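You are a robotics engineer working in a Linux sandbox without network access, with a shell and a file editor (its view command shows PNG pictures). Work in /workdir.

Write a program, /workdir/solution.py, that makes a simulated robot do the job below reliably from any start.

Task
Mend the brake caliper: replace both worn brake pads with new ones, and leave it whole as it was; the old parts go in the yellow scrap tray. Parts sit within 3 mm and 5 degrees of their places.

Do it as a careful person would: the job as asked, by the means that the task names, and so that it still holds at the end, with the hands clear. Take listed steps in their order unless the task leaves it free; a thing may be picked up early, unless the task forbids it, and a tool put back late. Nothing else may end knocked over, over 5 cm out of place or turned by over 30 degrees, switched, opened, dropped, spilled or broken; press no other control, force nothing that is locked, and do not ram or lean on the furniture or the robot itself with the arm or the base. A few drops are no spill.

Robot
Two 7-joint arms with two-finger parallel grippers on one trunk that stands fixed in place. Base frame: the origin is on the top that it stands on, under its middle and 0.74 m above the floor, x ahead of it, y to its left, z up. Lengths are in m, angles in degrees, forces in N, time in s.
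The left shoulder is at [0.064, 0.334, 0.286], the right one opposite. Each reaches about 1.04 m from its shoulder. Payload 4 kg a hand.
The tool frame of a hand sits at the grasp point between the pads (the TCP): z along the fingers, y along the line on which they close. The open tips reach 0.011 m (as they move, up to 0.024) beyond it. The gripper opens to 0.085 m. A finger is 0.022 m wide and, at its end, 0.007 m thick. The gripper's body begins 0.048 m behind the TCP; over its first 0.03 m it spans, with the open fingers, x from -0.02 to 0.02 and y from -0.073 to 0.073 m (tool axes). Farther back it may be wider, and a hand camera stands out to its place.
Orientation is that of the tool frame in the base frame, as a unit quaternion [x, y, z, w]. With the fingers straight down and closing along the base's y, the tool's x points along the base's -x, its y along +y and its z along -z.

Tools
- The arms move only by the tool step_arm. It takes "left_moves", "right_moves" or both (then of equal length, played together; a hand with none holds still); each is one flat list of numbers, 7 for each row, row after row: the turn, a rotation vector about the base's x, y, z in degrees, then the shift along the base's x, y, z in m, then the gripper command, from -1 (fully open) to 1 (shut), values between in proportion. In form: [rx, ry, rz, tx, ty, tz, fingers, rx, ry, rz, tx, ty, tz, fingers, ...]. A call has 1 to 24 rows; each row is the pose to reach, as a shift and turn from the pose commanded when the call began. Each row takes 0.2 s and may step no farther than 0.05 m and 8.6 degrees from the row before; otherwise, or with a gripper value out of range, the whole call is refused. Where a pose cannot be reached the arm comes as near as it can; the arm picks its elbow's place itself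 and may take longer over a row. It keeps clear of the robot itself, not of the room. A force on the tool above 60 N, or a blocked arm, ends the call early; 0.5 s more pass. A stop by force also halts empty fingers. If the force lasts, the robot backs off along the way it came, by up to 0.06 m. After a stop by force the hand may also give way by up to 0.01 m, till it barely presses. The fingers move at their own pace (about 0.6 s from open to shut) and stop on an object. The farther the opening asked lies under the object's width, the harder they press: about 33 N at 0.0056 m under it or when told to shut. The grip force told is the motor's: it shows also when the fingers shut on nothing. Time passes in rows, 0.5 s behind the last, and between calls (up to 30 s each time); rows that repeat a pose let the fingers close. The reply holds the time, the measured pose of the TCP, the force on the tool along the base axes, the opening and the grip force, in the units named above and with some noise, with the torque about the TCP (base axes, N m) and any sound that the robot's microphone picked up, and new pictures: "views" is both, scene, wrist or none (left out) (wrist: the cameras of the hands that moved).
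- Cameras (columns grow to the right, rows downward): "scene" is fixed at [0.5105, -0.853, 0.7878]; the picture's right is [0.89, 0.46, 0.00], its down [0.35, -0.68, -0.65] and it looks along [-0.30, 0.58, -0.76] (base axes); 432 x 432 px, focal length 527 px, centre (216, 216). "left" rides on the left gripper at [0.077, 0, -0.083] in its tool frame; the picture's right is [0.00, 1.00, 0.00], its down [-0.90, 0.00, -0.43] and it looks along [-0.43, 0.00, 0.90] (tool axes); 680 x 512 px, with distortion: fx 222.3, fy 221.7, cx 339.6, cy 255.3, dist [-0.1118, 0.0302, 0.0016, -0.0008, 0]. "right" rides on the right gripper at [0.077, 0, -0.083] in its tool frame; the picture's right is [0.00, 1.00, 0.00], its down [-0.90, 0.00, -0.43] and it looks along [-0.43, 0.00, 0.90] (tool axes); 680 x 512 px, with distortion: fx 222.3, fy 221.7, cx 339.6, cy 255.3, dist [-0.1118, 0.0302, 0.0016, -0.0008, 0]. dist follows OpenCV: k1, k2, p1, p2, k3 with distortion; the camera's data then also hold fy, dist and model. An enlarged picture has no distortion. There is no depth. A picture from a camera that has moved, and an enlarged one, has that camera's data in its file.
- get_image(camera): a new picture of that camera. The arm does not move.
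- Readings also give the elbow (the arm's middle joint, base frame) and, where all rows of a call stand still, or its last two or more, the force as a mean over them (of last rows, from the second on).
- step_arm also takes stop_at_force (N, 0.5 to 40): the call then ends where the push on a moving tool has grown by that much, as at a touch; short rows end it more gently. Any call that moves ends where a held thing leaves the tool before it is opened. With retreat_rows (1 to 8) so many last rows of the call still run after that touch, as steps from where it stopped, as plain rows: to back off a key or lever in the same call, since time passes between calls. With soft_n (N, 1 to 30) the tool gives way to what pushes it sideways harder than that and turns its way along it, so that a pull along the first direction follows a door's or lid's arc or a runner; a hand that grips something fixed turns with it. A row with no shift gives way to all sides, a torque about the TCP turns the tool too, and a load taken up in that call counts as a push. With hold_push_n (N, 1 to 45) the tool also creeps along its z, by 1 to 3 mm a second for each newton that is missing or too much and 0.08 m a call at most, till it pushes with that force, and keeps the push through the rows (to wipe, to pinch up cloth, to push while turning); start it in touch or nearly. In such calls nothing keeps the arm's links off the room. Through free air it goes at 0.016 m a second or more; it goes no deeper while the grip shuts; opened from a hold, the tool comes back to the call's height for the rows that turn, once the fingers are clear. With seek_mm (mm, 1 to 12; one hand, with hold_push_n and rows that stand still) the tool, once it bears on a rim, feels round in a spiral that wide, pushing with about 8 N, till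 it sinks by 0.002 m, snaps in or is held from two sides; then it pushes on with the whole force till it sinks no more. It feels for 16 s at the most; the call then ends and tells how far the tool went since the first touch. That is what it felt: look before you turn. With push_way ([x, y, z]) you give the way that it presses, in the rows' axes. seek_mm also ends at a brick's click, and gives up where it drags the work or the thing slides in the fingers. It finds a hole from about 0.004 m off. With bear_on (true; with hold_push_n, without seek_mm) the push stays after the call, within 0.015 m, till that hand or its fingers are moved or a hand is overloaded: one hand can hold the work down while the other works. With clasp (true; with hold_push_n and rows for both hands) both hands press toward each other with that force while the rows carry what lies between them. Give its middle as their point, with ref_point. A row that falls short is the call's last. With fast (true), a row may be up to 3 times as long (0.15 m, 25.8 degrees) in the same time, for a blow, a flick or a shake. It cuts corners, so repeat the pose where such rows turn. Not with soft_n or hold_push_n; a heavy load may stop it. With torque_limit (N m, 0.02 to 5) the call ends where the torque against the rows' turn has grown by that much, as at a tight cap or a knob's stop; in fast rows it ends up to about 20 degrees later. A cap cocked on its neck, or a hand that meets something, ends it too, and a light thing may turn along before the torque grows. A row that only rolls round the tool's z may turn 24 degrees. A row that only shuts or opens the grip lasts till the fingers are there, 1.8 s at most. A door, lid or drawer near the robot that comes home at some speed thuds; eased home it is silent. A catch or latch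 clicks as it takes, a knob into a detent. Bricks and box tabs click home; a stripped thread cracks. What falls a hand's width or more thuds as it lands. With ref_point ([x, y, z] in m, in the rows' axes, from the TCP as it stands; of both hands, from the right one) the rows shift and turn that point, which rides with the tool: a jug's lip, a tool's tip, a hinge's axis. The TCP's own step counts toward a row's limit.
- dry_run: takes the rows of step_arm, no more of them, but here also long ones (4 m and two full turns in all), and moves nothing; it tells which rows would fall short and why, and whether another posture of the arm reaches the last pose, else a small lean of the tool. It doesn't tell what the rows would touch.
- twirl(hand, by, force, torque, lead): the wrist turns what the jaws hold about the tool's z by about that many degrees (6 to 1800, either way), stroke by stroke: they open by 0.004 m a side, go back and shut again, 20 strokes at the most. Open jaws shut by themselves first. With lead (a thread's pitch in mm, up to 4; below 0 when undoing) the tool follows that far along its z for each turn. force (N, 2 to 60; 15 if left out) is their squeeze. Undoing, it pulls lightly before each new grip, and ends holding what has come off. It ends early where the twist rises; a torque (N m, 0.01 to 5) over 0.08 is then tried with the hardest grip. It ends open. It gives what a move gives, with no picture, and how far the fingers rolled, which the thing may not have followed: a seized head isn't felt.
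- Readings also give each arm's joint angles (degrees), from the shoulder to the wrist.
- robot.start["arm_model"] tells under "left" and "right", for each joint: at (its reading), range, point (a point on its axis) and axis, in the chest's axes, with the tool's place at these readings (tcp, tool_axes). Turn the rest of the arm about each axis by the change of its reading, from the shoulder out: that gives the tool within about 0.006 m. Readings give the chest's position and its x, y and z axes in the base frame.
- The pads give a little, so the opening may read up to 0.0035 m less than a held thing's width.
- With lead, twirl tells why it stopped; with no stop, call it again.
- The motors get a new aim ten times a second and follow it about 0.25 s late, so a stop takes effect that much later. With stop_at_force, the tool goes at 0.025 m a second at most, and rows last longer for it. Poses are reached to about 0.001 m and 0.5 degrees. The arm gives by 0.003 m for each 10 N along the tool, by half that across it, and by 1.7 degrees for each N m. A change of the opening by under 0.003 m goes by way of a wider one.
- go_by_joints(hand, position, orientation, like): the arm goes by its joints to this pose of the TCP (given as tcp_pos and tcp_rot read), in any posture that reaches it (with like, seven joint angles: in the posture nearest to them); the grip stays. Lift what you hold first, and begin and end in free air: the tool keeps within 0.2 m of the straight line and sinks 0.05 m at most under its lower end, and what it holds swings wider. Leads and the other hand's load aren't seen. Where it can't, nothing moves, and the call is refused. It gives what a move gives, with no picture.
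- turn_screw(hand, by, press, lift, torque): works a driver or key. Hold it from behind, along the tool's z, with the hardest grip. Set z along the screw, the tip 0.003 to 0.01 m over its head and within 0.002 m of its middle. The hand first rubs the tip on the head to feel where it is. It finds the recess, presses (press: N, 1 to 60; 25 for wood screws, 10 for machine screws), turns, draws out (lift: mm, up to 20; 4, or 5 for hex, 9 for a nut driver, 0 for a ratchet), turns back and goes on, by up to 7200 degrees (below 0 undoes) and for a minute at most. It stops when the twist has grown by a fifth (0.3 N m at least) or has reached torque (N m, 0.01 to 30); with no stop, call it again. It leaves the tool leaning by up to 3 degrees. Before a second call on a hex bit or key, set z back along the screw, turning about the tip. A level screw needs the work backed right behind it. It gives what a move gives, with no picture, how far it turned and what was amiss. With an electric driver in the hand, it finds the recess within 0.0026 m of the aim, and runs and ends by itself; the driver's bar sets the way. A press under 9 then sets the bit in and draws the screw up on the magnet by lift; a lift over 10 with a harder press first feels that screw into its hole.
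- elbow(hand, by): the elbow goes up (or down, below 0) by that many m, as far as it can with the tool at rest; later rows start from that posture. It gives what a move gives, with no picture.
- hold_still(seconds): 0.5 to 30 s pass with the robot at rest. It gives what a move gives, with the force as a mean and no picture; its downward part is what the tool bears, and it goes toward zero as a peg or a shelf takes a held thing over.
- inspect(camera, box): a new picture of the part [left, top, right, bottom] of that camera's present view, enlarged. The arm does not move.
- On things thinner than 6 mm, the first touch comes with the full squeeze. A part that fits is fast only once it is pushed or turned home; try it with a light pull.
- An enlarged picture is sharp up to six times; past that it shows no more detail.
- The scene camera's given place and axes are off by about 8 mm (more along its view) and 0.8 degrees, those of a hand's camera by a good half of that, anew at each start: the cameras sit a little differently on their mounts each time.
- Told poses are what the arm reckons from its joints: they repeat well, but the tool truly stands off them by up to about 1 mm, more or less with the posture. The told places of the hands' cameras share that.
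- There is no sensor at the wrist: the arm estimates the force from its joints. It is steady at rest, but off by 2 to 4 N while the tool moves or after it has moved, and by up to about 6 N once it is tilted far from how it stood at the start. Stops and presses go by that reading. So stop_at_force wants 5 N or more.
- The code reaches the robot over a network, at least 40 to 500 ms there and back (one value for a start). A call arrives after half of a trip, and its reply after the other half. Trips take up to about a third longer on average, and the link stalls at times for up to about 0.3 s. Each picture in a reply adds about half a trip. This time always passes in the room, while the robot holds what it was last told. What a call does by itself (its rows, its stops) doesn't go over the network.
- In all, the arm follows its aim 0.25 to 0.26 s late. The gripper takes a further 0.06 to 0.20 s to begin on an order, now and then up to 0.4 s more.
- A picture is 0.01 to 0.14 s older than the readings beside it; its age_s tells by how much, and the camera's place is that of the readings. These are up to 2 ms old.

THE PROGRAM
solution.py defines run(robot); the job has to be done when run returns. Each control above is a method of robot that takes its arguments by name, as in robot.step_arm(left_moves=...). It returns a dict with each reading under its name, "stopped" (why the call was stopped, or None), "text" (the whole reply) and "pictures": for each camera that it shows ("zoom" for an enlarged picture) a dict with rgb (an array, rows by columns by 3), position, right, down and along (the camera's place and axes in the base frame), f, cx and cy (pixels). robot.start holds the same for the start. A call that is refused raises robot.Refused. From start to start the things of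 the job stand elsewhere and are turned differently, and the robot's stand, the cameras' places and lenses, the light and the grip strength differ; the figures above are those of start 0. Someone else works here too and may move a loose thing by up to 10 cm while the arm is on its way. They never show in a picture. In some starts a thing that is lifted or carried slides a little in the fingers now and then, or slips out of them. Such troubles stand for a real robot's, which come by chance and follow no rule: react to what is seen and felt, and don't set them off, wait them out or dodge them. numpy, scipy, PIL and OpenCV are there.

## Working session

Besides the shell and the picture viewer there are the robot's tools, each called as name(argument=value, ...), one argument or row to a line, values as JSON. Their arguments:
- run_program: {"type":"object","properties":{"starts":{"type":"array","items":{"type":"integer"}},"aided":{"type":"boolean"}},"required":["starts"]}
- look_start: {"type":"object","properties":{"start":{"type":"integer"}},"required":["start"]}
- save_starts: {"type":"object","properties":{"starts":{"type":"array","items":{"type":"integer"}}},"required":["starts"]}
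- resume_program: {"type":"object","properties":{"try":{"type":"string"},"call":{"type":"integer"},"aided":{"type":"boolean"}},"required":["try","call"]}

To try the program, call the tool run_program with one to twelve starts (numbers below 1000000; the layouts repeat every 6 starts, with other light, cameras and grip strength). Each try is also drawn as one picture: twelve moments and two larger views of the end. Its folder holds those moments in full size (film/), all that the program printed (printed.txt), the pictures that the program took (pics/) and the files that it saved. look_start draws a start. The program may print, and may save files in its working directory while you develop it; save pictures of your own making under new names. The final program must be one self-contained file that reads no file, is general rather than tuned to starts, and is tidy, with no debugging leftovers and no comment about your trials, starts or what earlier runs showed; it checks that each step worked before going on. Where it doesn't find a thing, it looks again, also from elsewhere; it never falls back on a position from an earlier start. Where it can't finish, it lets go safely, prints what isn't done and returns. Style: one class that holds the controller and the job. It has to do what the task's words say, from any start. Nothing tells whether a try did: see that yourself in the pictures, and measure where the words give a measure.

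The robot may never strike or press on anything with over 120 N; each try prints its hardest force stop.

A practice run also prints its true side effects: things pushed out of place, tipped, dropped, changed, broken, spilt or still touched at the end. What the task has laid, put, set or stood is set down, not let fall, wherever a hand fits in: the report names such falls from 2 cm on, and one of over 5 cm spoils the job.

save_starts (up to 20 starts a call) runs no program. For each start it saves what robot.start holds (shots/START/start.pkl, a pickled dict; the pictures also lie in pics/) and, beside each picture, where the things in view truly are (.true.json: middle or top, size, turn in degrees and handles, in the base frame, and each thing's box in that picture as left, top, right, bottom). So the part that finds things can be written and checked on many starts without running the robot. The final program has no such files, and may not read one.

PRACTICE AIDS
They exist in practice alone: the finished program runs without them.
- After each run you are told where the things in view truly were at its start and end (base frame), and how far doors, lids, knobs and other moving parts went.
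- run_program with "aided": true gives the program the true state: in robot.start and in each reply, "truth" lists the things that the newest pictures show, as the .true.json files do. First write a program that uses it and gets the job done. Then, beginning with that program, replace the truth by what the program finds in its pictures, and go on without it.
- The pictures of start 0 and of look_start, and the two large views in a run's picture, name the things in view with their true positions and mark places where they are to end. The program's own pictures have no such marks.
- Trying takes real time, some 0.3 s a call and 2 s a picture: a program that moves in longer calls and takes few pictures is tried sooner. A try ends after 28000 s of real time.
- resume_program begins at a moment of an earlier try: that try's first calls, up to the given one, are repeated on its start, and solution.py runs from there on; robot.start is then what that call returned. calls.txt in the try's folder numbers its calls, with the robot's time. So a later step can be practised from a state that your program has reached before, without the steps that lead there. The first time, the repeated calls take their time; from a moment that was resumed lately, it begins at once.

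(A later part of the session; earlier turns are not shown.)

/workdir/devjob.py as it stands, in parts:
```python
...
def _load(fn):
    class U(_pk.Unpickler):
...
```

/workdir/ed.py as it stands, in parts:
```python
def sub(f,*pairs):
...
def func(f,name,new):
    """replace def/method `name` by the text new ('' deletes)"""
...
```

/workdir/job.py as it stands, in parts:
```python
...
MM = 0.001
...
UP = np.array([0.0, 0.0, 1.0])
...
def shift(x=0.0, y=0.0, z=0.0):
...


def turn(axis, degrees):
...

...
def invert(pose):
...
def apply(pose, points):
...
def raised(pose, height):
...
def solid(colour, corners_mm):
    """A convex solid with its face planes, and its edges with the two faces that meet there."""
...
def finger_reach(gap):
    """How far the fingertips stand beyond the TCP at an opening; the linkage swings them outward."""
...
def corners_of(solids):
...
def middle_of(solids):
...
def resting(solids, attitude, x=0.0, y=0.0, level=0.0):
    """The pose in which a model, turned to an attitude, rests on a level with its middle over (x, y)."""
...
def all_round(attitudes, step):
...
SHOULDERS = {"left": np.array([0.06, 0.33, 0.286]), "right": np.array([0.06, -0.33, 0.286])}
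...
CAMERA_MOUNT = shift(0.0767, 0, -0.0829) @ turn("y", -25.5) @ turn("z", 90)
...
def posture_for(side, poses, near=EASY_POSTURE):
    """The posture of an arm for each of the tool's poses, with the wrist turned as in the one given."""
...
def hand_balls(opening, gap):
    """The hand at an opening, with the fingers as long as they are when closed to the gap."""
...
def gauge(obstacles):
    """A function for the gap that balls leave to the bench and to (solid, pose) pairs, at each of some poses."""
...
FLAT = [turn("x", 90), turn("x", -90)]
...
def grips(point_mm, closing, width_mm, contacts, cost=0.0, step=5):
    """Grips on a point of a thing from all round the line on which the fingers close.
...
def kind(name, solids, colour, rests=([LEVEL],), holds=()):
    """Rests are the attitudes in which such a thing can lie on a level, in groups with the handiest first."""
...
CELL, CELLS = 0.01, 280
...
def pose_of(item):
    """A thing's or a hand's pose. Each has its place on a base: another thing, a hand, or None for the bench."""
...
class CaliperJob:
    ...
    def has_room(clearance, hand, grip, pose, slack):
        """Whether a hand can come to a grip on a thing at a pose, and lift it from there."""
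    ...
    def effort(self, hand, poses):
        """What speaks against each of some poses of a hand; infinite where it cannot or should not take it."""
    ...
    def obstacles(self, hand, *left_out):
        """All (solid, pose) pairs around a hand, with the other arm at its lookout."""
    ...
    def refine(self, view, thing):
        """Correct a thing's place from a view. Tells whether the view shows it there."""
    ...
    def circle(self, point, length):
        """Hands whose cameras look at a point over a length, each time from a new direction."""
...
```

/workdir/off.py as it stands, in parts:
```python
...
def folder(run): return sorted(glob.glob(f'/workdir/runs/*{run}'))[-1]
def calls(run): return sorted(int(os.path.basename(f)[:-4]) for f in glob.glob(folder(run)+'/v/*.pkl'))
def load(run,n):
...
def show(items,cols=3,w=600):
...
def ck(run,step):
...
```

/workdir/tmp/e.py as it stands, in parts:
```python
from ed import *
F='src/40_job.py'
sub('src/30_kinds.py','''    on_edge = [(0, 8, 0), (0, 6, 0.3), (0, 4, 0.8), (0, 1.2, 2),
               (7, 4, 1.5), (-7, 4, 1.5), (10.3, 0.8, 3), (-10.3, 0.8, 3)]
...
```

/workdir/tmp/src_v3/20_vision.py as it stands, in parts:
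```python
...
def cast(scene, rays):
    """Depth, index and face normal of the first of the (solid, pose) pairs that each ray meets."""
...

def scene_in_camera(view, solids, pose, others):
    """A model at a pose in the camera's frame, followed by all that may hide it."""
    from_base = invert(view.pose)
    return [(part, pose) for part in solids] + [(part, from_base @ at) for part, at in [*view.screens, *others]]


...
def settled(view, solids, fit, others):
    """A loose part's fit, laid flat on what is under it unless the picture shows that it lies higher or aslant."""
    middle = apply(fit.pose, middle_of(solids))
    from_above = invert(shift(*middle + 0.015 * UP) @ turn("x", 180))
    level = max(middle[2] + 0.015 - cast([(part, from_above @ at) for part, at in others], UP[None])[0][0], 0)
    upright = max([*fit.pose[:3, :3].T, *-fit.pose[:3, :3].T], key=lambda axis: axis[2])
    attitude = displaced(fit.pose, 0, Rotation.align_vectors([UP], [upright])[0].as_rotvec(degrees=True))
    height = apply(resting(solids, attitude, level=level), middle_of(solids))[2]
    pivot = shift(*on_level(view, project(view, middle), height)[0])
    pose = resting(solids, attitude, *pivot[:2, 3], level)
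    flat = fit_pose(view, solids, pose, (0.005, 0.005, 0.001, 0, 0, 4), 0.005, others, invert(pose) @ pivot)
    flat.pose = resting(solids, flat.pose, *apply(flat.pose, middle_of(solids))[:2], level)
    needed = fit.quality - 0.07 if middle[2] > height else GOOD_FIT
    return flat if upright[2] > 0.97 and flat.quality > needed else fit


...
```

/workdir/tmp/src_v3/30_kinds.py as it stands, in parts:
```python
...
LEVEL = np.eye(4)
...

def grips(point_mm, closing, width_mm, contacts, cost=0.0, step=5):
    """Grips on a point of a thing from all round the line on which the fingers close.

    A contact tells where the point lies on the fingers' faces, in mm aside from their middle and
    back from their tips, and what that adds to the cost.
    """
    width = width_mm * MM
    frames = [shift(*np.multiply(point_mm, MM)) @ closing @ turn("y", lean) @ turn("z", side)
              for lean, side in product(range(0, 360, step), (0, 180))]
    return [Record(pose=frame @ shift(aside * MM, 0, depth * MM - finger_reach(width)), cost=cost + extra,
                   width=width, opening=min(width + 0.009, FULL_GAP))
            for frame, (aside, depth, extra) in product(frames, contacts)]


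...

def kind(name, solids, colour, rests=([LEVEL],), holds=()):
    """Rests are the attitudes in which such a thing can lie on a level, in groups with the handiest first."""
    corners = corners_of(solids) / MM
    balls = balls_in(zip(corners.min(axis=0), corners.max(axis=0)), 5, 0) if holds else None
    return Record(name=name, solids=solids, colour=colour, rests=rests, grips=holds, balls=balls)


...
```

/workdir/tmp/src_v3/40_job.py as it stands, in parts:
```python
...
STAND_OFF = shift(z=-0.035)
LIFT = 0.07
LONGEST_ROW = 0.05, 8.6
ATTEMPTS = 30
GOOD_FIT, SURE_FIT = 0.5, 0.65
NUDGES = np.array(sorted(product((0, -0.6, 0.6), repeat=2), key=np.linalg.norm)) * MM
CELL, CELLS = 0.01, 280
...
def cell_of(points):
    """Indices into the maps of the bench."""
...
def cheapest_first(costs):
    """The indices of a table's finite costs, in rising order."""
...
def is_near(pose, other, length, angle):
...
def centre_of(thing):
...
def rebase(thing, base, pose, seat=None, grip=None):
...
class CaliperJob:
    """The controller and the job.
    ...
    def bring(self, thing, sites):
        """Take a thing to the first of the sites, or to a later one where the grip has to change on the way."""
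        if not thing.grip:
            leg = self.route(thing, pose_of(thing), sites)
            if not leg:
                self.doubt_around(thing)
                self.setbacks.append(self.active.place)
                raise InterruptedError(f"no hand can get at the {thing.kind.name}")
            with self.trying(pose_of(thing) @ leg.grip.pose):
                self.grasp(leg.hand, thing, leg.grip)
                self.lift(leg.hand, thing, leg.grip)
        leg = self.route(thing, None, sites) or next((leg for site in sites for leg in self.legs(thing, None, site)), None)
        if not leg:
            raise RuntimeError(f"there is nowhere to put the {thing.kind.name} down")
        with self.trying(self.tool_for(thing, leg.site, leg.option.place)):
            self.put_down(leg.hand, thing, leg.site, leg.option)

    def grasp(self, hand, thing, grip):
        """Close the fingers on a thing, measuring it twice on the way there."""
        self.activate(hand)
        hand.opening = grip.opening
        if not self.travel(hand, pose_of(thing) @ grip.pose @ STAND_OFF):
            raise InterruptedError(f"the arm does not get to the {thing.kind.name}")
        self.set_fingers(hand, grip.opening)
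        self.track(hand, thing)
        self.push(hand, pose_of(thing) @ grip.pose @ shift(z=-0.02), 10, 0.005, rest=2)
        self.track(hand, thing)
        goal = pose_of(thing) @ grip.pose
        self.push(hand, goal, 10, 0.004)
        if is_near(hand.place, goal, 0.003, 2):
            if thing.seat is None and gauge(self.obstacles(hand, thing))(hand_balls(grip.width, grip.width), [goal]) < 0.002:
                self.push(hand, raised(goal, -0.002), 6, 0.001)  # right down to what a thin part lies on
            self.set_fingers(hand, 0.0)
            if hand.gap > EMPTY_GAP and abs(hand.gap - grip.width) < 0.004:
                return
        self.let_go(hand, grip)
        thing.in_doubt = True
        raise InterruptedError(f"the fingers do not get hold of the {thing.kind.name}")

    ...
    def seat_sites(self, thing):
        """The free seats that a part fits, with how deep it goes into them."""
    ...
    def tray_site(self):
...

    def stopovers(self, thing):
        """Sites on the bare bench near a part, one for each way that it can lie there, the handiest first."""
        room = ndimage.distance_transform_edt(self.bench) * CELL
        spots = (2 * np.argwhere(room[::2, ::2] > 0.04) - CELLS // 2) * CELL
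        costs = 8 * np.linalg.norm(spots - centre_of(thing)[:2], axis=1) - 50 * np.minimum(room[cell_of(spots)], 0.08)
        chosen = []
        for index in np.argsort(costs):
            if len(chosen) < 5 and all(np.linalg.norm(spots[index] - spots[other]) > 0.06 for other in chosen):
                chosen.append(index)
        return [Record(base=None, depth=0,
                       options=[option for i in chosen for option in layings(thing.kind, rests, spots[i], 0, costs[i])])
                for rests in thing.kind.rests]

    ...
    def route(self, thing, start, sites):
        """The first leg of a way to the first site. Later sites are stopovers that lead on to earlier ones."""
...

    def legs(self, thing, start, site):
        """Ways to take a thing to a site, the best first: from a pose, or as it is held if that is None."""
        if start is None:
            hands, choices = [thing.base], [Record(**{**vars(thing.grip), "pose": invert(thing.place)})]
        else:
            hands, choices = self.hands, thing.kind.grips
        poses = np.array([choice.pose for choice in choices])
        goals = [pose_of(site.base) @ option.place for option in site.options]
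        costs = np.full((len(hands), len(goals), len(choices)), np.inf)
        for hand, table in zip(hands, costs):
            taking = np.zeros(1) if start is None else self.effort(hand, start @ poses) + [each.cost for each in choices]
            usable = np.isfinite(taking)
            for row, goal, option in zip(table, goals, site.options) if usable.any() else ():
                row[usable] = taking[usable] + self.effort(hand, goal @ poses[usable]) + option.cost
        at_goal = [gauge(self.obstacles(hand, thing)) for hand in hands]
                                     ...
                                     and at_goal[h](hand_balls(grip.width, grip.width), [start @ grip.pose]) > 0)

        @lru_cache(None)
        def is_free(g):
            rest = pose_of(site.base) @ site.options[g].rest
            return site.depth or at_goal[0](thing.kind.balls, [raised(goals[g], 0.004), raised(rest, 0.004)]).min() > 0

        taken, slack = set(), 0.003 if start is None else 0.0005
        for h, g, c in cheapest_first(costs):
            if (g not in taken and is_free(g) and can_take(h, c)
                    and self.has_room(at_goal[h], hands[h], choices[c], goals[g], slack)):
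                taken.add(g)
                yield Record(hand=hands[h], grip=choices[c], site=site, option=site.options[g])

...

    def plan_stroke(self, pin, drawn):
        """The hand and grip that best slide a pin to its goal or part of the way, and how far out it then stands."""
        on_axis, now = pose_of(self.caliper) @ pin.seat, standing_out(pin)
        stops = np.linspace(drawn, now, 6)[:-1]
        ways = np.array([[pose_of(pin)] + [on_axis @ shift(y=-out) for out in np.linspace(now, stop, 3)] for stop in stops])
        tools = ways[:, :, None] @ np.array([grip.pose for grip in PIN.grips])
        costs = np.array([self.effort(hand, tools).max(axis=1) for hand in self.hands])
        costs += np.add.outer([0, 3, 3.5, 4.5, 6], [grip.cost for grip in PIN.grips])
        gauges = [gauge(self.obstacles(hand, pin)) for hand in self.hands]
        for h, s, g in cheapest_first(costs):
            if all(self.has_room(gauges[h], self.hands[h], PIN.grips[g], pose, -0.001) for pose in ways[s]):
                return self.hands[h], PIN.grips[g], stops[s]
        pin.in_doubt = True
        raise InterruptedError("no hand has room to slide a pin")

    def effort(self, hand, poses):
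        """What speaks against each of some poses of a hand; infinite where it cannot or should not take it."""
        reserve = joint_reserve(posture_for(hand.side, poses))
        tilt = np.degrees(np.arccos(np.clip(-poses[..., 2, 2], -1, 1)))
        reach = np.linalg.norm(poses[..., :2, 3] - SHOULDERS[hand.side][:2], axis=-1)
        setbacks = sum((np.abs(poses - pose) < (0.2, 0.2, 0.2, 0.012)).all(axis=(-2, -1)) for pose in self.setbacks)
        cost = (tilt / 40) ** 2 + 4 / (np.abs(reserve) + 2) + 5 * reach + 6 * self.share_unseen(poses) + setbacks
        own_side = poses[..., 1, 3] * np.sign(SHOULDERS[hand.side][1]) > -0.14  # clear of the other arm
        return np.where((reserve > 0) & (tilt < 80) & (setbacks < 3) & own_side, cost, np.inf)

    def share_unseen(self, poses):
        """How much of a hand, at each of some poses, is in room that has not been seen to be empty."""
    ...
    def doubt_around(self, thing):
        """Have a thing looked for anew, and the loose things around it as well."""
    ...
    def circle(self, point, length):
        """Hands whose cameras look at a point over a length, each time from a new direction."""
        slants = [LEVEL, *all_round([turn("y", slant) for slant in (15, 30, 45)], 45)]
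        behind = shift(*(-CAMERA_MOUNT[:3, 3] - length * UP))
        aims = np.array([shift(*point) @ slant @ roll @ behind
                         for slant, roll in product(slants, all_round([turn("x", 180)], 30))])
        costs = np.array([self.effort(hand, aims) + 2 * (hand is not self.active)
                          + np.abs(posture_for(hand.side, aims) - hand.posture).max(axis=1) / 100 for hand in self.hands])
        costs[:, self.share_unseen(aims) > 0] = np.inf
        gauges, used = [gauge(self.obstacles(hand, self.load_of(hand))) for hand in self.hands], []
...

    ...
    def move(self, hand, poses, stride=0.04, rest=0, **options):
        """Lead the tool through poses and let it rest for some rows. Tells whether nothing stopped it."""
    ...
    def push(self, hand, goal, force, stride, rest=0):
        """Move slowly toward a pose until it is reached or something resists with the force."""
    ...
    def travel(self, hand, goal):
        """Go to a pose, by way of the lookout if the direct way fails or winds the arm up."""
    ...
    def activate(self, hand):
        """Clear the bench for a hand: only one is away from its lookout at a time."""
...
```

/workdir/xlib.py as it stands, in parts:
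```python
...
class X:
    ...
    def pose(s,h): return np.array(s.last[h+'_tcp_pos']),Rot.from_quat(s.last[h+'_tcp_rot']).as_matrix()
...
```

View /workdir/tmp/m.png

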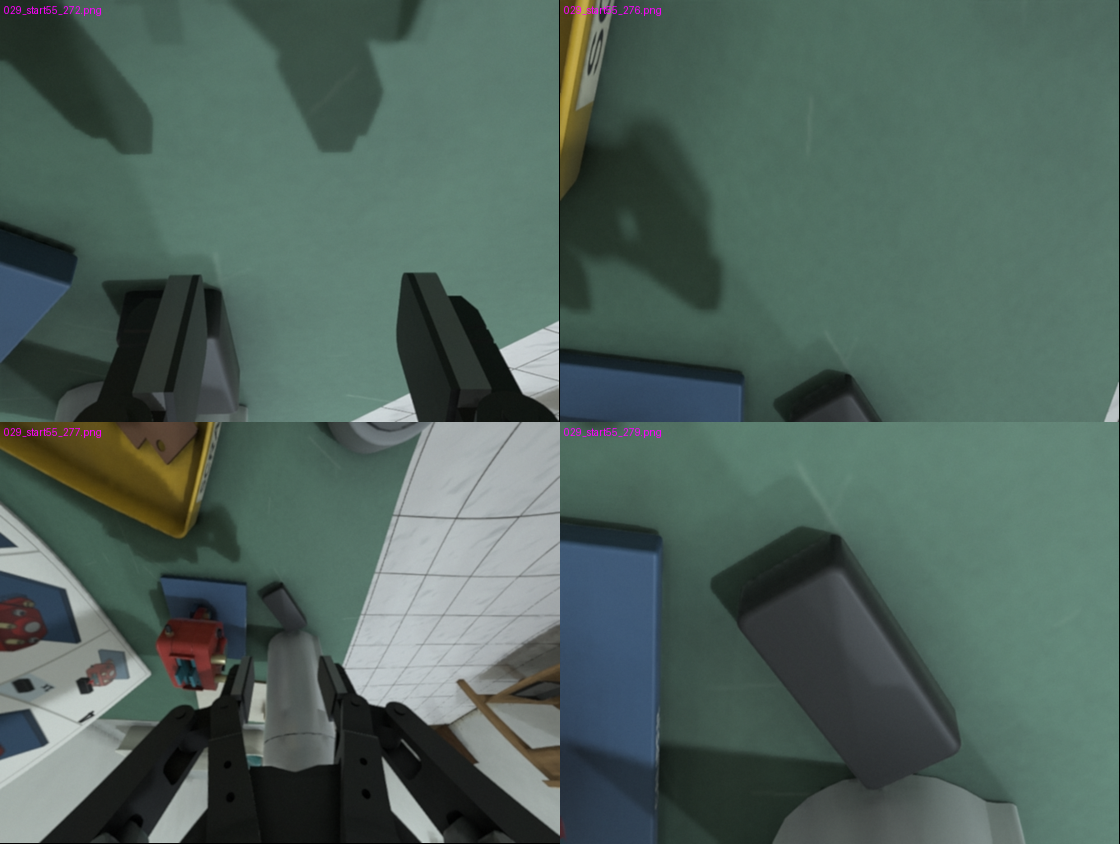

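```bash
cd /workdir; cat > tmp/why.py <<'E'
from off import *
def why(run,n,name,pick=0):
    j,h,v,d=load(run,n); j.active=h
    t=[t for t in j.things if t.kind.name==name][pick]; j.refine(v,t); j.setbacks=[]
    start=pose_of(t); print(six(start))
    poses=np.array([g.pose for g in t.kind.grips])
    for hand in j.hands:
        e=j.effort(hand,start@poses); ok=np.isfinite(e)
        own=[(p,start) for p in t.kind.solids]
        G=gauge(j.obstacles(hand,t)+own); G0=gauge(j.obstacles(hand,t))
        good=[i for i in np.nonzero(ok)[0] if j.has_room(G,hand,t.kind.grips[i],start,0) and G0(hand_balls(t.kind.grips[i].width,t.kind.grips[i].width),[start@poses[i]])>0]
        print(hand.side,'reach',ok.sum(),'room',len(good))
        for i in sorted(good,key=lambda i:e[i]+t.kind.grips[i].cost)[:6]:
            g=t.kind.grips[i]; print('  ',g.width,g.cost,round(e[i],1),(g.pose[:3,3]*1e3).round(),((start@g.pose)[:3,2]*100).round(),((start@g.pose)[:3,0]*100).round(),posture_for(hand.side,start@g.pose))
    return j,t
E
python3 - <<'E'
exec(open('/workdir/tmp/why.py').read())
j,t=why('029_start55',285,'cover')
start=pose_of(t); hand=j.hands[0]
obs=j.obstacles(hand,t)
for g in t.kind.grips:
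    T=start@g.pose
    if g.width==0.036 and g.cost==0 and T[2,2]<-0.5 and T[1,2]>0.3:
        b=hand_balls(g.opening,g.width)
        c=[gauge([o])(b,[T])[0] for o in obs]
        print((T[:3,2]*100).round(),(T[:3,0]*100).round(),posture_for('left',T),int(np.argmin(c)),round(min(c)*1e3,1), round(gauge([(p,start) for p in t.kind.solids])(b,[T])[0]*1e3,1))
E
```

```text
[ 76.  235.1   0.   -0.   -0.  -58.5]
left reach 187 room 0
right reach 0 room 0
```

```bash
cd /workdir && python3 - <<'E'
exec(open('/workdir/tmp/why.py').read())
j,t=why('029_start55',285,'cover')
start=pose_of(t); hand=j.hands[0]
obs=j.obstacles(hand,t)
for g in t.kind.grips:
    T=start@g.pose
    if abs(g.width-0.036)<1e-6 and g.cost==0 and T[2,2]<-0.4 and T[1,2]>0.3:
        b=hand_balls(g.opening,g.width)
        c=[gauge([o])(b,[T])[0] for o in obs]
        print((T[:3,2]*100).round(),(T[:3,0]*100).round(),posture_for('left',T),int(np.argmin(c)),round(min(c)*1e3,1), round(gauge([(p,start) for p in t.kind.solids])(b,[T])[0]*1e3,1))
E
```

```text
[ 76.  235.1   0.   -0.   -0.  -58.5]
left reach 187 room 0
right reach 0 room 0
[-22.  36. -91.] [-47.  77.  42.] [ -67.5   37.9  147.4  -11.2   19.9 -177.6] 54 -4.3 -1.5
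[-22.  36. -91.] [ 47. -77. -42.] [-67.5  37.9 147.4 -11.2  19.9   2.4] 54 -4.3 -1.5
[-26.  43. -87.] [-45.  74.  50.] [ -66.6   40.5  142.9   -9.1   26.6 -178.9] 24 -5.9 -2.1
[-26.  43. -87.] [ 45. -74. -50.] [-66.6  40.5 142.9  -9.1  26.6   1.1] 24 -5.9 -2.1
[-30.  49. -82.] [-43.  70.  57.] [ -65.9   43.6  138.6   -7.8   32.9 -179.5] 24 -10.3 -2.5
[-30.  49. -82.] [ 43. -70. -57.] [-65.9  43.6 138.6  -7.8  32.9   0.5] 24 -10.3 -2.5
[-34.  55. -77.] [-40.  65.  64.] [ -65.4   46.8  134.3   -7.    38.9 -179.8] 24 -10.1 -2.9
[-34.  55. -77.] [ 40. -65. -64.] [-65.4  46.8 134.3  -7.   38.9   0.2] 24 -10.1 -2.9
[-37.  60. -71.] [-37.  60.  71.] [ -64.9   50.3  130.1   -6.5   44.6 -179.9] 24 -12.0 -3.2
[-37.  60. -71.] [ 37. -60. -71.] [-64.9  50.3 130.1  -6.5  44.6   0.1] 24 -12.0 -3.2
[-40.  65. -64.] [-34.  55.  77.] [-64.6  53.9 126.   -6.   50.1 180. ] 11 -9.2 -3.4
[-40.  65. -64.] [ 34. -55. -77.] [-64.6  53.9 126.   -6.   50.1  -0. ] 11 -9.2 -3.4
[-43.  70. -57.] [-30.  49.  82.] [-64.3  57.6 121.9  -5.7  55.4 179.9] 24 -4.8 -3.5
[-43.  70. -57.] [ 30. -49. -82.] [-64.3  57.6 121.9  -5.7  55.4  -0.1] 0 -9.3 -9.3
[-45.  74. -50.] [-26.  43.  87.] [-64.   61.4 117.9  -5.5  60.6 179.9] 0 -3.5 -3.5
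[-45.  74. -50.] [ 26. -43. -87.] [-64.   61.4 117.9  -5.5  60.6  -0.1] 0 -20.5 -20.5
[-47.  77. -42.] [-22.  36.  91.] [-63.9  65.3 114.   -5.3  65.7 179.9] 0 -12.5 -12.5
[-47.  77. -42.] [ 22. -36. -91.] [-63.9  65.3 114.   -5.3  65.7  -0.1] 0 -31.6 -31.6
```

```bash
cd /workdir && cat ed.py && python3 - <<'E'
from ed import *
sub('src/20_vision.py','''def scene_in_camera(view''','''def level_under(point, obstacles):
    """The height of what lies straight under a point: one of the (solid, pose) pairs, or the bench."""
    from_above = invert(shift(*point) @ turn("x", 180))
    return max(point[2] - cast([(part, from_above @ pose) for part, pose in obstacles], UP[None])[0][0], 0)


def scene_in_camera(view''',
'''    from_above = invert(shift(*middle + 0.015 * UP) @ turn("x", 180))
    level = max(middle[2] + 0.015 - cast([(part, from_above @ at) for part, at in others], UP[None])[0][0], 0)
''','''    level = level_under(middle + 0.015 * UP, others)
''')
sub('src/30_kinds.py','''def kind(name,''','''def touches(solids, pose):
    """Ways to set the shut fingertips down on a part at a pose, in the form of grips."""
    tips = list(product((-10.5, 10.5), (-6.5, 6.5), [finger_reach(0) / MM]))
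    found = []
    for aside in (0, 0.02, -0.02):
        point = apply(pose, middle_of(solids) + (aside, 0, 0))
        point[2] = level_under(point + 0.05 * UP, [(part, pose) for part in solids]) + 0.002
        for attitude in DOWNWARD:
            lowest = min(apply(attitude, tips) * MM, key=lambda corner: corner[2])
            found.append(Record(pose=invert(pose) @ shift(*point - lowest) @ attitude, cost=50 * abs(aside), width=0, opening=0))
    return found


def kind(name,''',
'''

def grips(point_mm''','''DOWNWARD = [slant @ roll for slant in [LEVEL, *all_round([turn("y", tilt) for tilt in (15, 30, 45)], 45)]
            for roll in all_round([turn("x", 180)], 30)]


def grips(point_mm''')
sub('src/40_job.py','''        slants = [LEVEL, *all_round([turn("y", slant) for slant in (15, 30, 45)], 45)]
        behind = shift(*(-CAMERA_MOUNT[:3, 3] - length * UP))
        aims = np.array([shift(*point) @ slant @ roll @ behind
                         for slant, roll in product(slants, all_round([turn("x", 180)], 30))])
''','''        aims = shift(*point) @ DOWNWARD @ shift(*(-CAMERA_MOUNT[:3, 3] - length * UP))
''',
'''    def legs(self, thing, start, site):''','''    def legs(self, thing, start, site, holds=None):''',
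'''self.hands, thing.kind.grips
''','''self.hands, holds or thing.kind.grips
''',
'''                self.doubt_around(thing)
                self.setbacks.append(self.active.place)
''','''                self.doubt_around(thing)
                self.setbacks.append(self.active.place)
                if thing.seat is None:
                    self.drag(thing, sites)
''',
'''    def grasp(self, hand''','''    def drag(self, thing, sites):
        """Slide a part under the fingertips to where it can be gripped, or at least has more room."""
        start = pose_of(thing)
        legs = list(islice(self.legs(thing, start, self.surroundings(thing), touches(thing.kind.solids, start)), 8))
        if not legs:
            return
        leg = next((leg for leg in legs if self.route(thing, leg.option.rest, sites)), legs[0])
        hand, tool, hand.opening = leg.hand, start @ leg.grip.pose, 0.0
        self.setbacks.append(tool)
        self.activate(hand)
        if self.travel(hand, raised(tool, LIFT / 3)):
            self.push(hand, raised(tool, -0.008), 6, 0.002)
            self.move(hand, [leg.option.rest @ invert(start) @ hand.place], 0.003, hold_push_n=7, push_way=[0, 0, -1])
            self.move(hand, [raised(hand.place, LIFT / 3)], 0.005)

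    def grasp(self, hand''',
'''    def stopovers(self, thing):''','''    def surroundings(self, thing):
        """A site with places all round a part; the more bare bench one has about it, the less it costs."""
        offsets = [(way @ shift(length))[:3, 3] for way, length in product(all_round([LEVEL], 30), (0.03, 0.06))]
        rooms = ndimage.uniform_filter(self.bench.astype(float), 15)[cell_of(centre_of(thing) + offsets)]
        places = [shift(*offset) @ pose_of(thing) for offset in offsets]
        return Record(base=None, depth=0,
                      options=[Record(place=place, rest=place, cost=-20 * room) for place, room in zip(places, rooms)])

    def stopovers(self, thing):''')
E
sed -n 1,14p src/30_kinds.py; python3 build.py resume=/workdir/runs/029_start55/v/285.pkl limit=900 "truth=['cover']"
```

```text
def sub(f,*pairs):
    f='/workdir/'+f; s=open(f).read()
    for a,b in zip(pairs[::2],pairs[1::2]):
        assert s.count(a)==1,(s.count(a),a); s=s.replace(a,b)
    open(f,'w').write(s)
def func(f,name,new):
    """replace def/method `name` by the text new ('' deletes)"""
    import re
    f='/workdir/'+f; L=open(f).read().split('\n')
    i=next(k for k,l in enumerate(L) if re.match(r'( {4})?def '+name+r'\(',l)); ind=len(L[i])-len(L[i].lstrip())
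    j=next((k for k in range(i+1,len(L)) if L[k].strip() and len(L[k])-len(L[k].lstrip())<=ind),len(L))
    if L[i-1].strip().startswith('@'): i-=1
    if new:
        while not L[j-1].strip(): j-=1
    L[i:j]=new.strip('\n').split('\n') if new else []
    open(f,'w').write('\n'.join(L))
# ------------------------------------------------------------------------------- kinds of things

LEVEL = np.eye(4)
ALONG_X, ALONG_Y, ALONG_Z = turn("z", 90), LEVEL, turn("x", 90)
FLAT = [turn("x", 90), turn("x", -90)]
ON_END = [turn("y", 90), turn("y", -90)]
LEANING = [turn("x", side * tilt) @ turn("y", spin)
           for tilt, step in ((68, 90), (45, 45), (20, 45)) for side in (1, -1) for spin in range(0, 360, step)]
DOWNWARD = [slant @ roll for slant in [LEVEL, *all_round([turn("y", tilt) for tilt in (15, 30, 45)], 45)]
            for roll in all_round([turn("x", 180)], 30)]


def grips(point_mm, closing, width_mm, contacts, cost=0.0, step=5):
    """Grips on a point of a thing from all round the line on which the fingers close.
```

resume_program(
  try="029_start55",
  call=285,
  aided=true,
)

```text
start 55: the program ran to its end; ended at 588 s after 48 calls; force stops 0; side effects: none; picture: runs/030_start55/film.png
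truly, at the start (base frame, m): brake caliper middle [0.201, 0.264, 0.056], turned -98.0 degrees; new brake pad middle [0.114, 0.557, 0.039], turned -103.0 degrees; new brake pad middle [0.201, 0.537, 0.039], turned -103.0 degrees; pad pin middle [0.193, 0.286, 0.098], turned -98.0 degrees; pad pin middle [0.187, 0.245, 0.098], turned -98.0 degrees; dust cover middle [0.201, 0.264, 0.116], turned -98.0 degrees; yellow scrap tray top [0.232, 0.002, 0.004], turned -119.0 degrees; brake caliper leaflet middle [0.483, 0.207, 0.133], turned -89.0 degrees; yellow scrap tray middle [0.232, 0.002, 0.02], turned -119.0 degrees; brake pad board middle [0.165, 0.545, 0.016], turned -103.0 degrees
truly, at the end (base frame, m): brake caliper middle [0.201, 0.263, 0.056], turned -98.0 degrees; pad pin middle [0.193, 0.285, 0.098], turned -98.0 degrees; pad pin middle [0.187, 0.244, 0.098], turned -98.0 degrees; dust cover middle [0.201, 0.263, 0.116], turned -98.0 degrees; worn brake pad middle [0.2, 0.023, 0.007], turned 120.0 degrees; worn brake pad middle [0.265, -0.019, 0.007], turned 121.0 degrees; yellow scrap tray top [0.232, 0.002, 0.004], turned -119.0 degrees; brake caliper leaflet middle [0.483, 0.207, 0.133], turned -89.0 degrees
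```

```bash
cd /workdir; head -36 runs/030_start55/log.txt | cut -c1-210
```

```text
 #286 hold_0 r t=498.5 p=[ 360.3 -250.2  469.4] F=[2.1 0.7 2.2] gap=84.8 q=[45 0 31 77 0 103 -14] seconds=0.5  
 === STEP 6 after call 286: put the cover back on
 locate cover
   #287 hold_0 r t=499.8 p=[ 360.3 -250.2  469.4] F=[2.0 0.3 2.0] gap=84.8 q=[45 0 31 77 0 103 -14] seconds=0.5  
   #288 truth [('dust', 75, 235, 10, -58.0, 0)]
   #288 refine cover ok q=0.84 cm=0.97 q0=0.78 d=[ 0.7 -0.9  0.1 -0.   0.   0.3] place=[ 75.8 235.3   0.   -0.   -0.  -58.5]
 bring cover 
   route cover  
   -> NO ROUTE cpu 1
   route cover  
   -> left w=36 cost=0.4 z=[-22.  36. -91.] to caliper [  0.   0. 106.] up [  0.   0. 100.] z [  6.  42. -91.] cpu 0
   #289 step_3 l t=502.6 p=[119.8 247.6 282.8] F=[0.3 0.6 -1.0] gap=0.0 q=[26 -2 -21 122 -2 90 28]  
   #290 step_21 l t=507.5 p=[ 86.5 232.9 110.2] F=[2.9 0.1 -1.8] gap=0.0 q=[55 34 2 132 -8 58 -121]  
   #291 step_9 l t=510.0 p=[ 86.7 232.2  70.1] F=[0.8 0.7 -1.0] gap=0.0 q=[55 41 2 133 -9 51 -120] stop_at_force=15  
   #292 step_16 l t=514.0 p=[ 87.1 232.7  43.2] F=[-0.3 0.0 1.8] gap=0.0 q=[55 46 1 132 -10 46 -118] stop_at_force=6 stopped in row 16 (left hand): the force on the tool changed by as much as was asked; the  
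   #293 step_21 l t=518.9 p=[ 57.2 182.1  42. ] F=[3.6 3.4 7.7] gap=0.0 q=[62 47 -2 127 -15 51 -124] hold_push_n=7 push_way=[0, 0, -1]  
   #294 step_5 l t=520.6 p=[ 57.4 181.2  62.9] F=[-0.6 -0.5 -2.6] gap=0.0 q=[62 43 -2 127 -15 54 -125]  
   !! InterruptedError no hand can get at the cover
 locate caliper
   #295 step_12 l t=523.9 p=[124.  204.6 280.8] F=[1.4 2.2 -1.2] gap=0.0 q=[57 -10 -12 122 3 82 -70]  
   #296 hold_0 r t=525.1 p=[ 360.3 -250.1  469.4] F=[1.3 -0.7 1.0] gap=84.8 q=[45 0 31 77 0 103 -14] seconds=0.5  
   #297 truth [('dust', 42, 189, 10, -59.0, 0)]
   #297 refine caliper ok q=0.90 cm=0.95 q0=0.90 d=[ 0.6 -0.4  0.  -0.1  0.   0. ] place=[201.1 264.    0.6   0.2   0.1 -97.9]
 locate cover
   #298 step_4 l t=527.5 p=[ 32.3 185.3 175.2] F=[1.4 -0.6 -0.8] gap=0.0 q=[60 0 -21 138 -11 55 -89]  
   #299 hold_0 r t=528.7 p=[ 360.3 -250.2  469.4] F=[0.9 -0.2 1.3] gap=84.8 q=[45 0 31 77 0 103 -14] seconds=0.5  
   #300 truth [('dust', 42, 189, 10, -59.0, 0)]
   #300 refine cover FAIL q=0.00 cm=0.00 q0=0.00 d=[ 1.3 -7.3  1.3  0.4 -0.1 -0.8] place=[ 75.8 235.3   0.   -0.   -0.  -58.5]
   spot left cover
     #301 truth [('dust', 42, 189, 10, -59.0, 0)]
     #302 truth [('dust', 42, 189, 10, -59.0, 0)]
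   #302 found cover q=0.79 [ 41. 188.   7.] up [   3.    3. -100.]  cpu 8 TRUE (42 189 10 y-59 t0)
   #303 truth [('dust', 42, 189, 10, -59.0, 0)]
   #303 refine cover ok q=0.75 cm=0.94 q0=0.69 d=[-0.4 -0.   2.9  1.8  1.6  0.6] place=[ 41.7 188.1   0.    0.   -0.  120.8]
 bring cover 
   route cover  
```

```bash
cd /workdir && python3 - <<'E'
from off import *
last=None
for n in calls('029_start38'):
    c=devjob._load(f"{folder('029_start38')}/v/{n:03d}.pkl")
    t=[x for x in (c['truth'] or []) if 'leaflet' in x['name']]
    if t:
        p=(tuple(t[0]['centre']),t[0]['yaw'],t[0]['tilt'])
        if p!=last: print(prev if last else '',n,c['step'],p, t[0].get('size'))
        last=p; prev=n
ims=[]
for run in ('029_start38','029_start55','029_start45','029_start46'):
    j=ck(run,3)
    u=np.clip(j.unseen_below,0,0.35)/0.35
    im=np.dstack([u*255,j.bench*110+u*100,u*100]).astype(np.uint8)[110:240,55:225]
    im=cv2.resize(im,None,fx=4,fy=4,interpolation=0)
    for t in j.things:
        c=apply(pose_of(t),corners_of(t.kind.solids))[:,:2]
        px=np.int32(((c/CELL+140-(110,55))+.5)[:,::-1]*4)
        cv2.polylines(im,[cv2.convexHull(px)],True,(0,255,255),1)
    for s in SHOULDERS.values(): cv2.circle(im,tuple(np.int32((s[:2]/CELL+140.5-(110,55))[::-1]*4).tolist()),18,(0,0,255),1)
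    ims.append(im[::-1,::-1])
cv2.imwrite('/workdir/tmp/m.png',np.vstack([np.hstack(ims[:2]),np.hstack(ims[2:])]))
E
python3 lg.py 029_start38 138 166 -v 2>/dev/null | cut -c1-170 | head -40
```

```text
 8 0 ((0.472, 0.195, 0.133), -103.0, 0) [0.42, 0.193, 0.265]
166 171 4 ((0.489, 0.194, 0.133), -107.0, 0) [0.42, 0.193, 0.265]
#138 step_6 l t=248.1 p=[276.9 371.6 181.8] F=[0.3 0.6 -0.2] gap=30.0
#139 hold_0 r t=249.2 p=[359.5 -248.9 470] F=[0.8 -0.5 -0.8] gap=85.1 seconds=0.5
#140 refine cover ok q=0.95 cm=1.00 q0=0.95 d=[0.4 -0.1 -1.5 1.8 -3 -0.2] place=[320.4 360.4 0 -0 -0 60.1]
locate new pad
#141 step_3 l t=250.8 p=[174.1 426.9 178.7] F=[0.3 0.2 -0.8] gap=30.0
#142 hold_0 r t=251.8 p=[359.5 -248.9 470] F=[0.8 -0.5 -0.6] gap=85.1 seconds=0.5
#143 refine new pad FAIL q=0.13 cm=0.55 q0=0.12 d=[1.5 0 -1.6 0 1.6 -0] place=[217.5 445.6 7 90 0 0]
spot left new pad
#145 found new pad q=0.86 [247 435 10] up [24 97 -0] cpu 7 TRUE (248 435 11 y92 t90) (210 555 39 y-90 t1)
#146 refine new pad ok q=0.86 cm=0.97 q0=0.86 d=[0 0 0 -0.1 0 -0.1] place=[217.2 433.3 12.3 78.6 63.6 80.4]
bring new pad
route new pad
-> left w=22 cost=2.2 z=[-27 22 -94] to caliper [0 9 60] up [0 0 100] z [-88 -39 -26] cpu 0
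grasp left new pad
#147 step_22 l t=265.5 p=[267 438.1 89.7] F=[0.5 0.6 0.7] gap=30.7
#148 step_5 l t=267.1 p=[291.1 422.8 65.6] F=[0.1 -0.5 1.1] gap=30.7
#149 step_1 l t=267.8 p=[290.8 422.9 65.8] F=[0.2 0.0 0.5] gap=30.7
#150 refine new pad ok q=0.97 cm=0.97 q0=0.97 d=[0.6 -0.3 1.4 -1.8 0.2 0.6] place=[218.6 434 12.1 77.7 61.9 81.7]
#151 step_5 l t=269.9 p=[286.6 425.3 54] F=[0.6 -1.4 0.2] gap=30.7 saf=10
#152 refine new pad ok q=0.97 cm=0.98 q0=0.97 d=[0 0.3 -0.3 0.2 -0 -0.3] place=[218.3 434 12.4 77.6 62.2 81.4]
#153 step_6 l t=272.2 p=[282.6 430.2 34.7] F=[0.2 0.3 1.2] gap=30.7 saf=10
#154 step_1 l t=273.2 p=[282.7 430.1 34.8] F=[0.2 -0.3 0.7] gap=21.8
lift left new pad
#155 step_15 l t=276.7 p=[282.7 430.2 104.5] F=[0.4 -0.7 -1.8] gap=21.8 saf=25
#156 refine new pad ok q=0.96 cm=0.97 q0=0.96 d=[0.2 0.6 0.3 0.8 -0.4 -0.3] place=[57 0.6 36.7 -79.1 -80.3 62.1]
route new pad
-> left w=22 cost=2.2 held to caliper [0 9 60] up [0 0 100] z [-88 -40 -25] cpu 0
put_down left new pad
#157 step_2 l t=278.2 p=[282.8 429.9 144.8] F=[0.2 0.2 -0.7] gap=21.8
#158 step_22 l t=283.1 p=[216.3 322.8 240.6] F=[-0.2 -0.9 -2.4] gap=21.8
#159 step_6 l t=284.9 p=[233.4 293.2 293.8] F=[-0.5 -0.5 -2.0] gap=21.8
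#160 step_2 l t=285.8 p=[233.5 292.3 232.7] F=[0.0 -0.4 -1.7] gap=21.8
#161 step_8 l t=288.0 p=[234.1 293.2 194.1] F=[-0.7 -1.0 -0.6] gap=21.8 saf=15
#162 refine new pad ok q=0.91 cm=0.89 q0=0.91 d=[0 -0.1 -0 0.3 -0.1 -0.1] place=[57 0.6 36.8 -78.8 -80.2 62.3]
#162 refine caliper ok q=0.95 cm=0.96 q0=0.95 d=[0.9 -0.3 0.8 0.1 -0.1 -0.3] place=[205.4 279.8 0.3 0.1 -0 -66.4]
insert left new pad
#163 step_7 l t=290.7 p=[233.9 292 179.5] F=[-0.5 -1.4 -1.0] gap=21.8 saf=15
#164 refine new pad ok q=0.92 cm=0.90 q0=0.92 d=[-0 0.2 -0 0.1 0 0.1] place=[57.1 0.6 36.6 -78.9 -80 62.4]
#164 refine caliper ok q=0.91 cm=0.90 q0=0.91 d=[0.1 0.3 0.2 -0.1 0 0.7] place=[205.7 279.7 0.4 0 0.1 -65.7]
#165 step_4 l t=292.7 p=[233.3 293.2 178.1] F=[0.5 -1.6 -1.6] gap=21.8 saf=15
```

View /workdir/tmp/m.png

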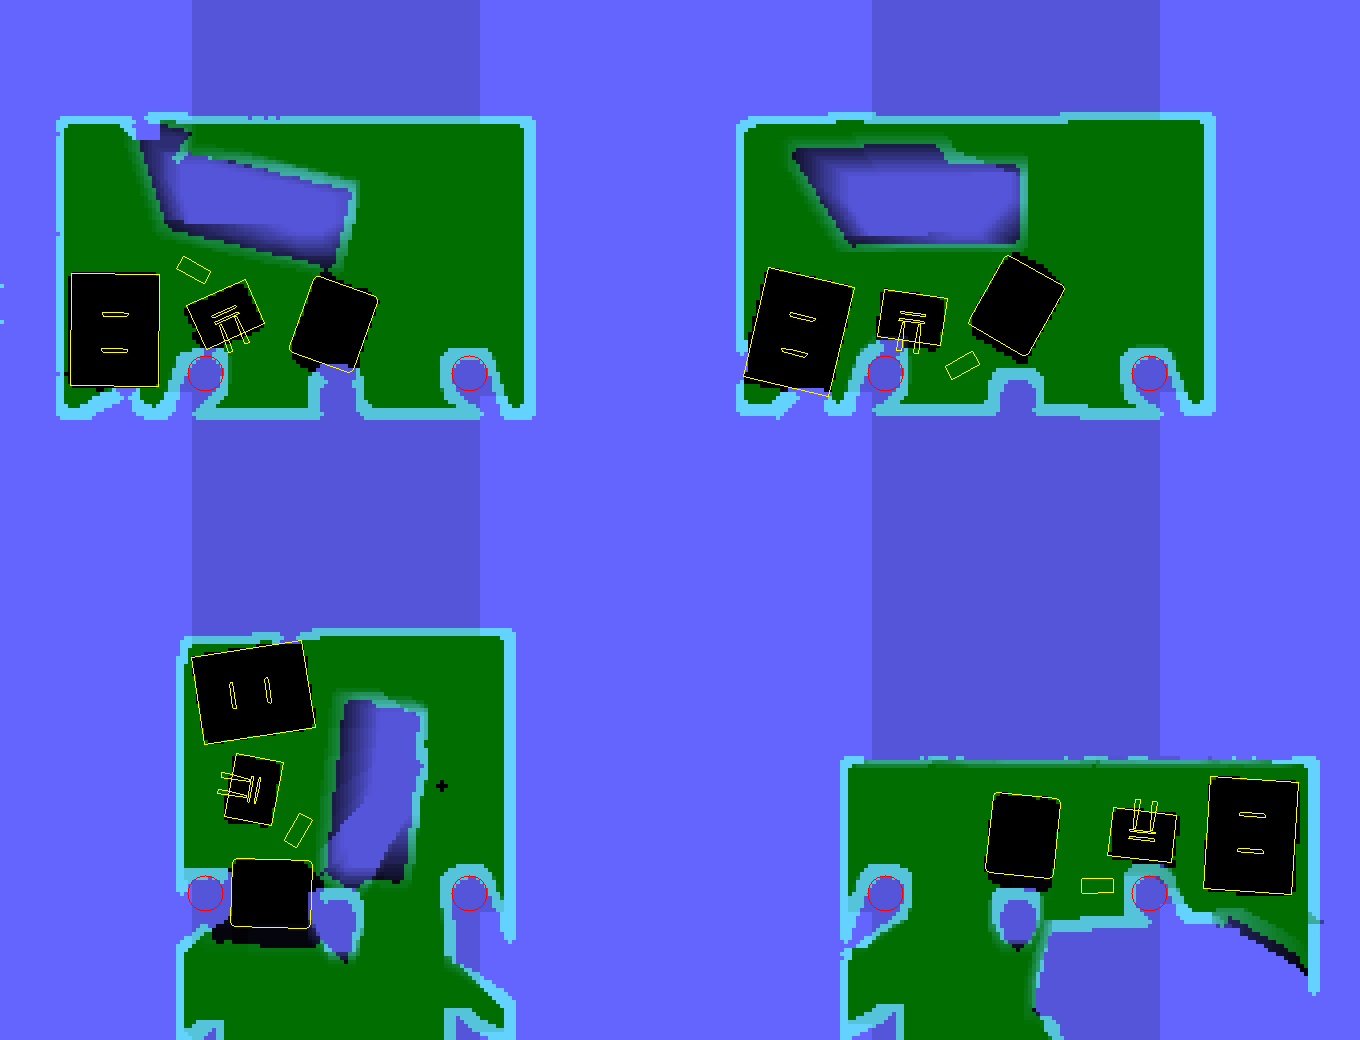

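```bash
cd /workdir && python3 - <<'E'
from ed import *
func('src/40_job.py','route','''
    def route(self, thing, start, sites, limits=(EASY_LEG, np.inf)):
        """The first leg of a way to the first site, of easy legs if there is one.

        Later sites are stopovers that lead on to earlier ones.
        """
        for limit, (rank, site) in product(limits, enumerate(sites)):
            for leg in islice(self.legs(thing, start, site, thing.kind.grips, limit), 8):
                if rank == 0 or self.route(thing, pose_of(site.base) @ leg.option.rest, sites[:rank], [limit - 1]):
                    return leg
        return None
''')
sub('src/40_job.py','def legs(self, thing, start, site, holds=None):','def legs(self, thing, start, site, holds=(), limit=np.inf):',
'self.hands, holds or thing.kind.grips','self.hands, holds',
'''        for h, g, c in cheapest_first(costs):
            if (g not''','''        for h, g, c in cheapest_first(np.where(costs < limit, costs, np.inf)):
            if (g not''',
'ATTEMPTS = 30\n','ATTEMPTS = 30\nEASY_LEG = 12\n',
'6 * self.share_unseen(poses)','UNSEEN * self.share_unseen(poses)','LIFT = 0.07\n','LIFT = 0.07\nUNSEEN = 6\n')
E
python3 build.py; cat > tmp/mc.py <<'E'
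import os; os.environ['OMP_NUM_THREADS']=os.environ['OPENBLAS_NUM_THREADS']='1'
from off import *
import pickle, multiprocessing as mp
RUNS={0:'029_start48',1:'029_start49',2:'029_start44',3:'029_start45',4:'029_start46',5:'029_start47'}
LEAF={1:(.483,.207,-89),2:(.472,.195,-103),3:(.319,-.088,174),5:(.462,.219,-87)}
WEDGE=solid(None,[(x,y,z) for x in (-210,210) for y,z in ((-96,0),(96,0),(96,265),(90,265))])
def setup(lay,case,seed):
    rng=np.random.default_rng(seed*100+lay)
    j=ck(RUNS[lay],{'moved':6,'cover':1,'worn':3,'new':4}[case]); j.setbacks=[]
    t={'moved':j.cover,'cover':j.cover,'worn':j.worn_pads[seed%2],'new':j.new_pads[seed%2]}[case]
    c=centre_of(t); obs=j.obstacles(j.active,t); G=gauge(obs)
    for _ in range(2000):
        a=rng.uniform(0,2*np.pi); r=rng.uniform(.05,.1) if case=='moved' else .15*np.sqrt(rng.uniform())
        p=c[:2]+r*np.array([np.cos(a),np.sin(a)])
        rests=list(chain(*t.kind.rests))
        if case=='cover': rests=[LEVEL,turn('x',180),FLAT[0]]
        att=pose_of(t) if case=='moved' else turn('z',rng.uniform(0,360))@rests[rng.integers(len(rests))]
        level=level_under(np.r_[p,0.04],obs)
        if level>0.014 or case=='moved' and level>0: continue
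        if level==0 and not ndimage.binary_closing(j.bench,iterations=3)[cell_of(p)]: continue
        P=resting(t.kind.solids,att,*p,level)
        if G(t.kind.balls,[raised(P,.004)])[0]>0: break
    rebase(t,None,P); t.in_doubt=False
    def sites():
        if case=='cover': return j.stopovers(t)
        return ([j.tray_site()] if case=='worn' else j.seat_sites(t))+j.stopovers(t)
    return j,t,sites
def leafgap(lay,tool,g):
    if lay not in LEAF: return 1.
    x,y,a=LEAF[lay]; pl=WEDGE.planes@invert(shift(x,y)@turn('z',a)); b=hand_balls(g.opening,g.width)
    return min(float(((apply(T,b[:,:3])@pl[:,:3].T+pl[:,3]).max(1)-b[:,3]).min()) for T in (tool,tool@STAND_OFF))
def one(a):
    lay,case,seed=a; j,t,sites=setup(*a); t0=time.process_time(); out=dict(key=a,at=centre_of(t),legs=[],ok=False)
    for k in range(6):
        S=sites(); start=pose_of(t); leg=j.route(t,start,S); kind='leg'
        if not leg:
            leg=j.plan_drag(t,S); kind='drag'
            if not leg: break
        tools=[start@leg.grip.pose,pose_of(leg.site.base)@leg.option.place@leg.grip.pose]
        out['legs'].append((kind,leg.grip.cost,min(leafgap(lay,T,leg.grip) for T in tools),float(j.share_unseen(np.array(tools)).max())))
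        rebase(t,leg.site.base,pose_of(leg.site.base)@leg.option.rest,leg.option.rest if leg.site.depth else None)
        if leg.site is S[0]: out['ok']=True; break
    out['cpu']=time.process_time()-t0
    return out
def mc(name,cases,n):
    with mp.Pool(2) as p: R=p.map(one,[(l,c,s) for c in cases for l in range(6) for s in range(n)],1)
    pickle.dump(R,open(f'/workdir/tmp/mc_{name}.pkl','wb'))
    for c in cases:
        r=[x for x in R if x['key'][1]==c]
        print(name,c,'n',len(r),'fail',[x['key'][::2] for x in r if not x['ok']],'drag',sum(any(l[0]=='drag' for l in x['legs']) for x in r),
              'legs',np.bincount([len(x['legs']) for x in r]),'leaf',[(x['key'][::2],round(min(l[2] for l in x['legs'])*1e3)) for x in r if any(l[2]<-.005 for l in x['legs'])],
              'unseen',sum(any(l[3]>0 for l in x['legs']) for x in r),'corner',sum(any(l[1]>=6 for l in x['legs']) for x in r),'cpu',round(np.mean([x['cpu'] for x in r]),1),round(max(x['cpu'] for x in r)),flush=True)
E
python3 - <<'E'
from ed import *
func('src/40_job.py','drag','''
    def drag(self, thing, leg):
        """Slide a part along under the shut fingertips."""
        hand, start = leg.hand, pose_of(thing)
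        tool, hand.opening = start @ leg.grip.pose, 0.0
        self.activate(hand)
        if self.travel(hand, raised(tool, LIFT / 3)):
            self.push(hand, raised(tool, -0.008), 6, 0.002)
            if is_near(hand.place, tool, 0.009, 3):
                self.move(hand, [leg.option.rest @ invert(start) @ hand.place], 0.003, hold_push_n=7, push_way=[0, 0, -1])
                rebase(thing, None, leg.option.rest)
            self.move(hand, [raised(hand.place, LIFT / 3)], 0.005)
''')
sub('src/40_job.py','''                self.setbacks.append(self.active.place)
                if thing.seat is None:
                    self.drag(thing, sites)
''','''                leg = thing.seat is None and self.plan_drag(thing, sites)
                self.setbacks.append(pose_of(thing) @ leg.grip.pose if leg else self.active.place)
                if leg:
                    self.drag(thing, leg)
''','''    def plan_stroke(self''','''    def plan_drag(self, thing, sites):
        """A way to slide a part to where a route leads on from it, or at least to where it has more room."""
        start = pose_of(thing)
        legs = list(islice(self.legs(thing, start, self.surroundings(thing), touches(thing.kind.solids, start)), 8))
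        return next(chain((leg for leg in legs if self.route(thing, leg.option.rest, sites, [np.inf])), legs), None)

    def plan_stroke(self''')
E
python3 build.py; timeout 570 python3 - <<'E'
exec(open('/workdir/tmp/mc.py').read())
CaliperJob.route.__closure__ if 0 else None
CaliperJob.route.__defaults__=((np.inf,),)
mc('base',['moved','cover','worn','new'],8)
E
```

```text
base moved n 48 fail [] drag 1 legs [ 0 40  8] leaf [((3, 0), -15), ((3, 2), -10), ((3, 5), -17)] unseen 27 corner 0 cpu 0.1 1
base cover n 48 fail [] drag 8 legs [ 0 17 23  7  1] leaf [((1, 1), -75), ((2, 4), -53), ((2, 5), -5), ((2, 6), -5), ((5, 0), -13), ((5, 2), -18), ((5, 4), -67), ((5, 5), -76), ((5, 6), -14)] unseen 39 corner 0 cpu 1.3 6
base worn n 48 fail [(3, 5), (4, 2)] drag 10 legs [ 1 37  7  2  0  0  1] leaf [] unseen 22 corner 18 cpu 3.1 77
base new n 48 fail [] drag 0 legs [ 0 23 23  2] leaf [((1, 1), -81), ((1, 3), -83), ((2, 0), -32), ((2, 6), -28), ((2, 7), -30), ((3, 0), -27), ((3, 1), -49), ((3, 2), -49), ((3, 3), -49), ((5, 3), -89), ((5, 7), -87)] unseen 44 corner 20 cpu 0.9 15
```

```bash
cd /workdir; python3 - <<'E'
from off import *
items=[]
for run in ('029_start49','029_start45','029_start46'):
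    n=devjob._load(f"{folder(run)}/c/1.pkl")['calls']
    items+=[(run,n-1),(run,n)]
show(items,cols=2,w=560)
E
```

```text
(no output)
```

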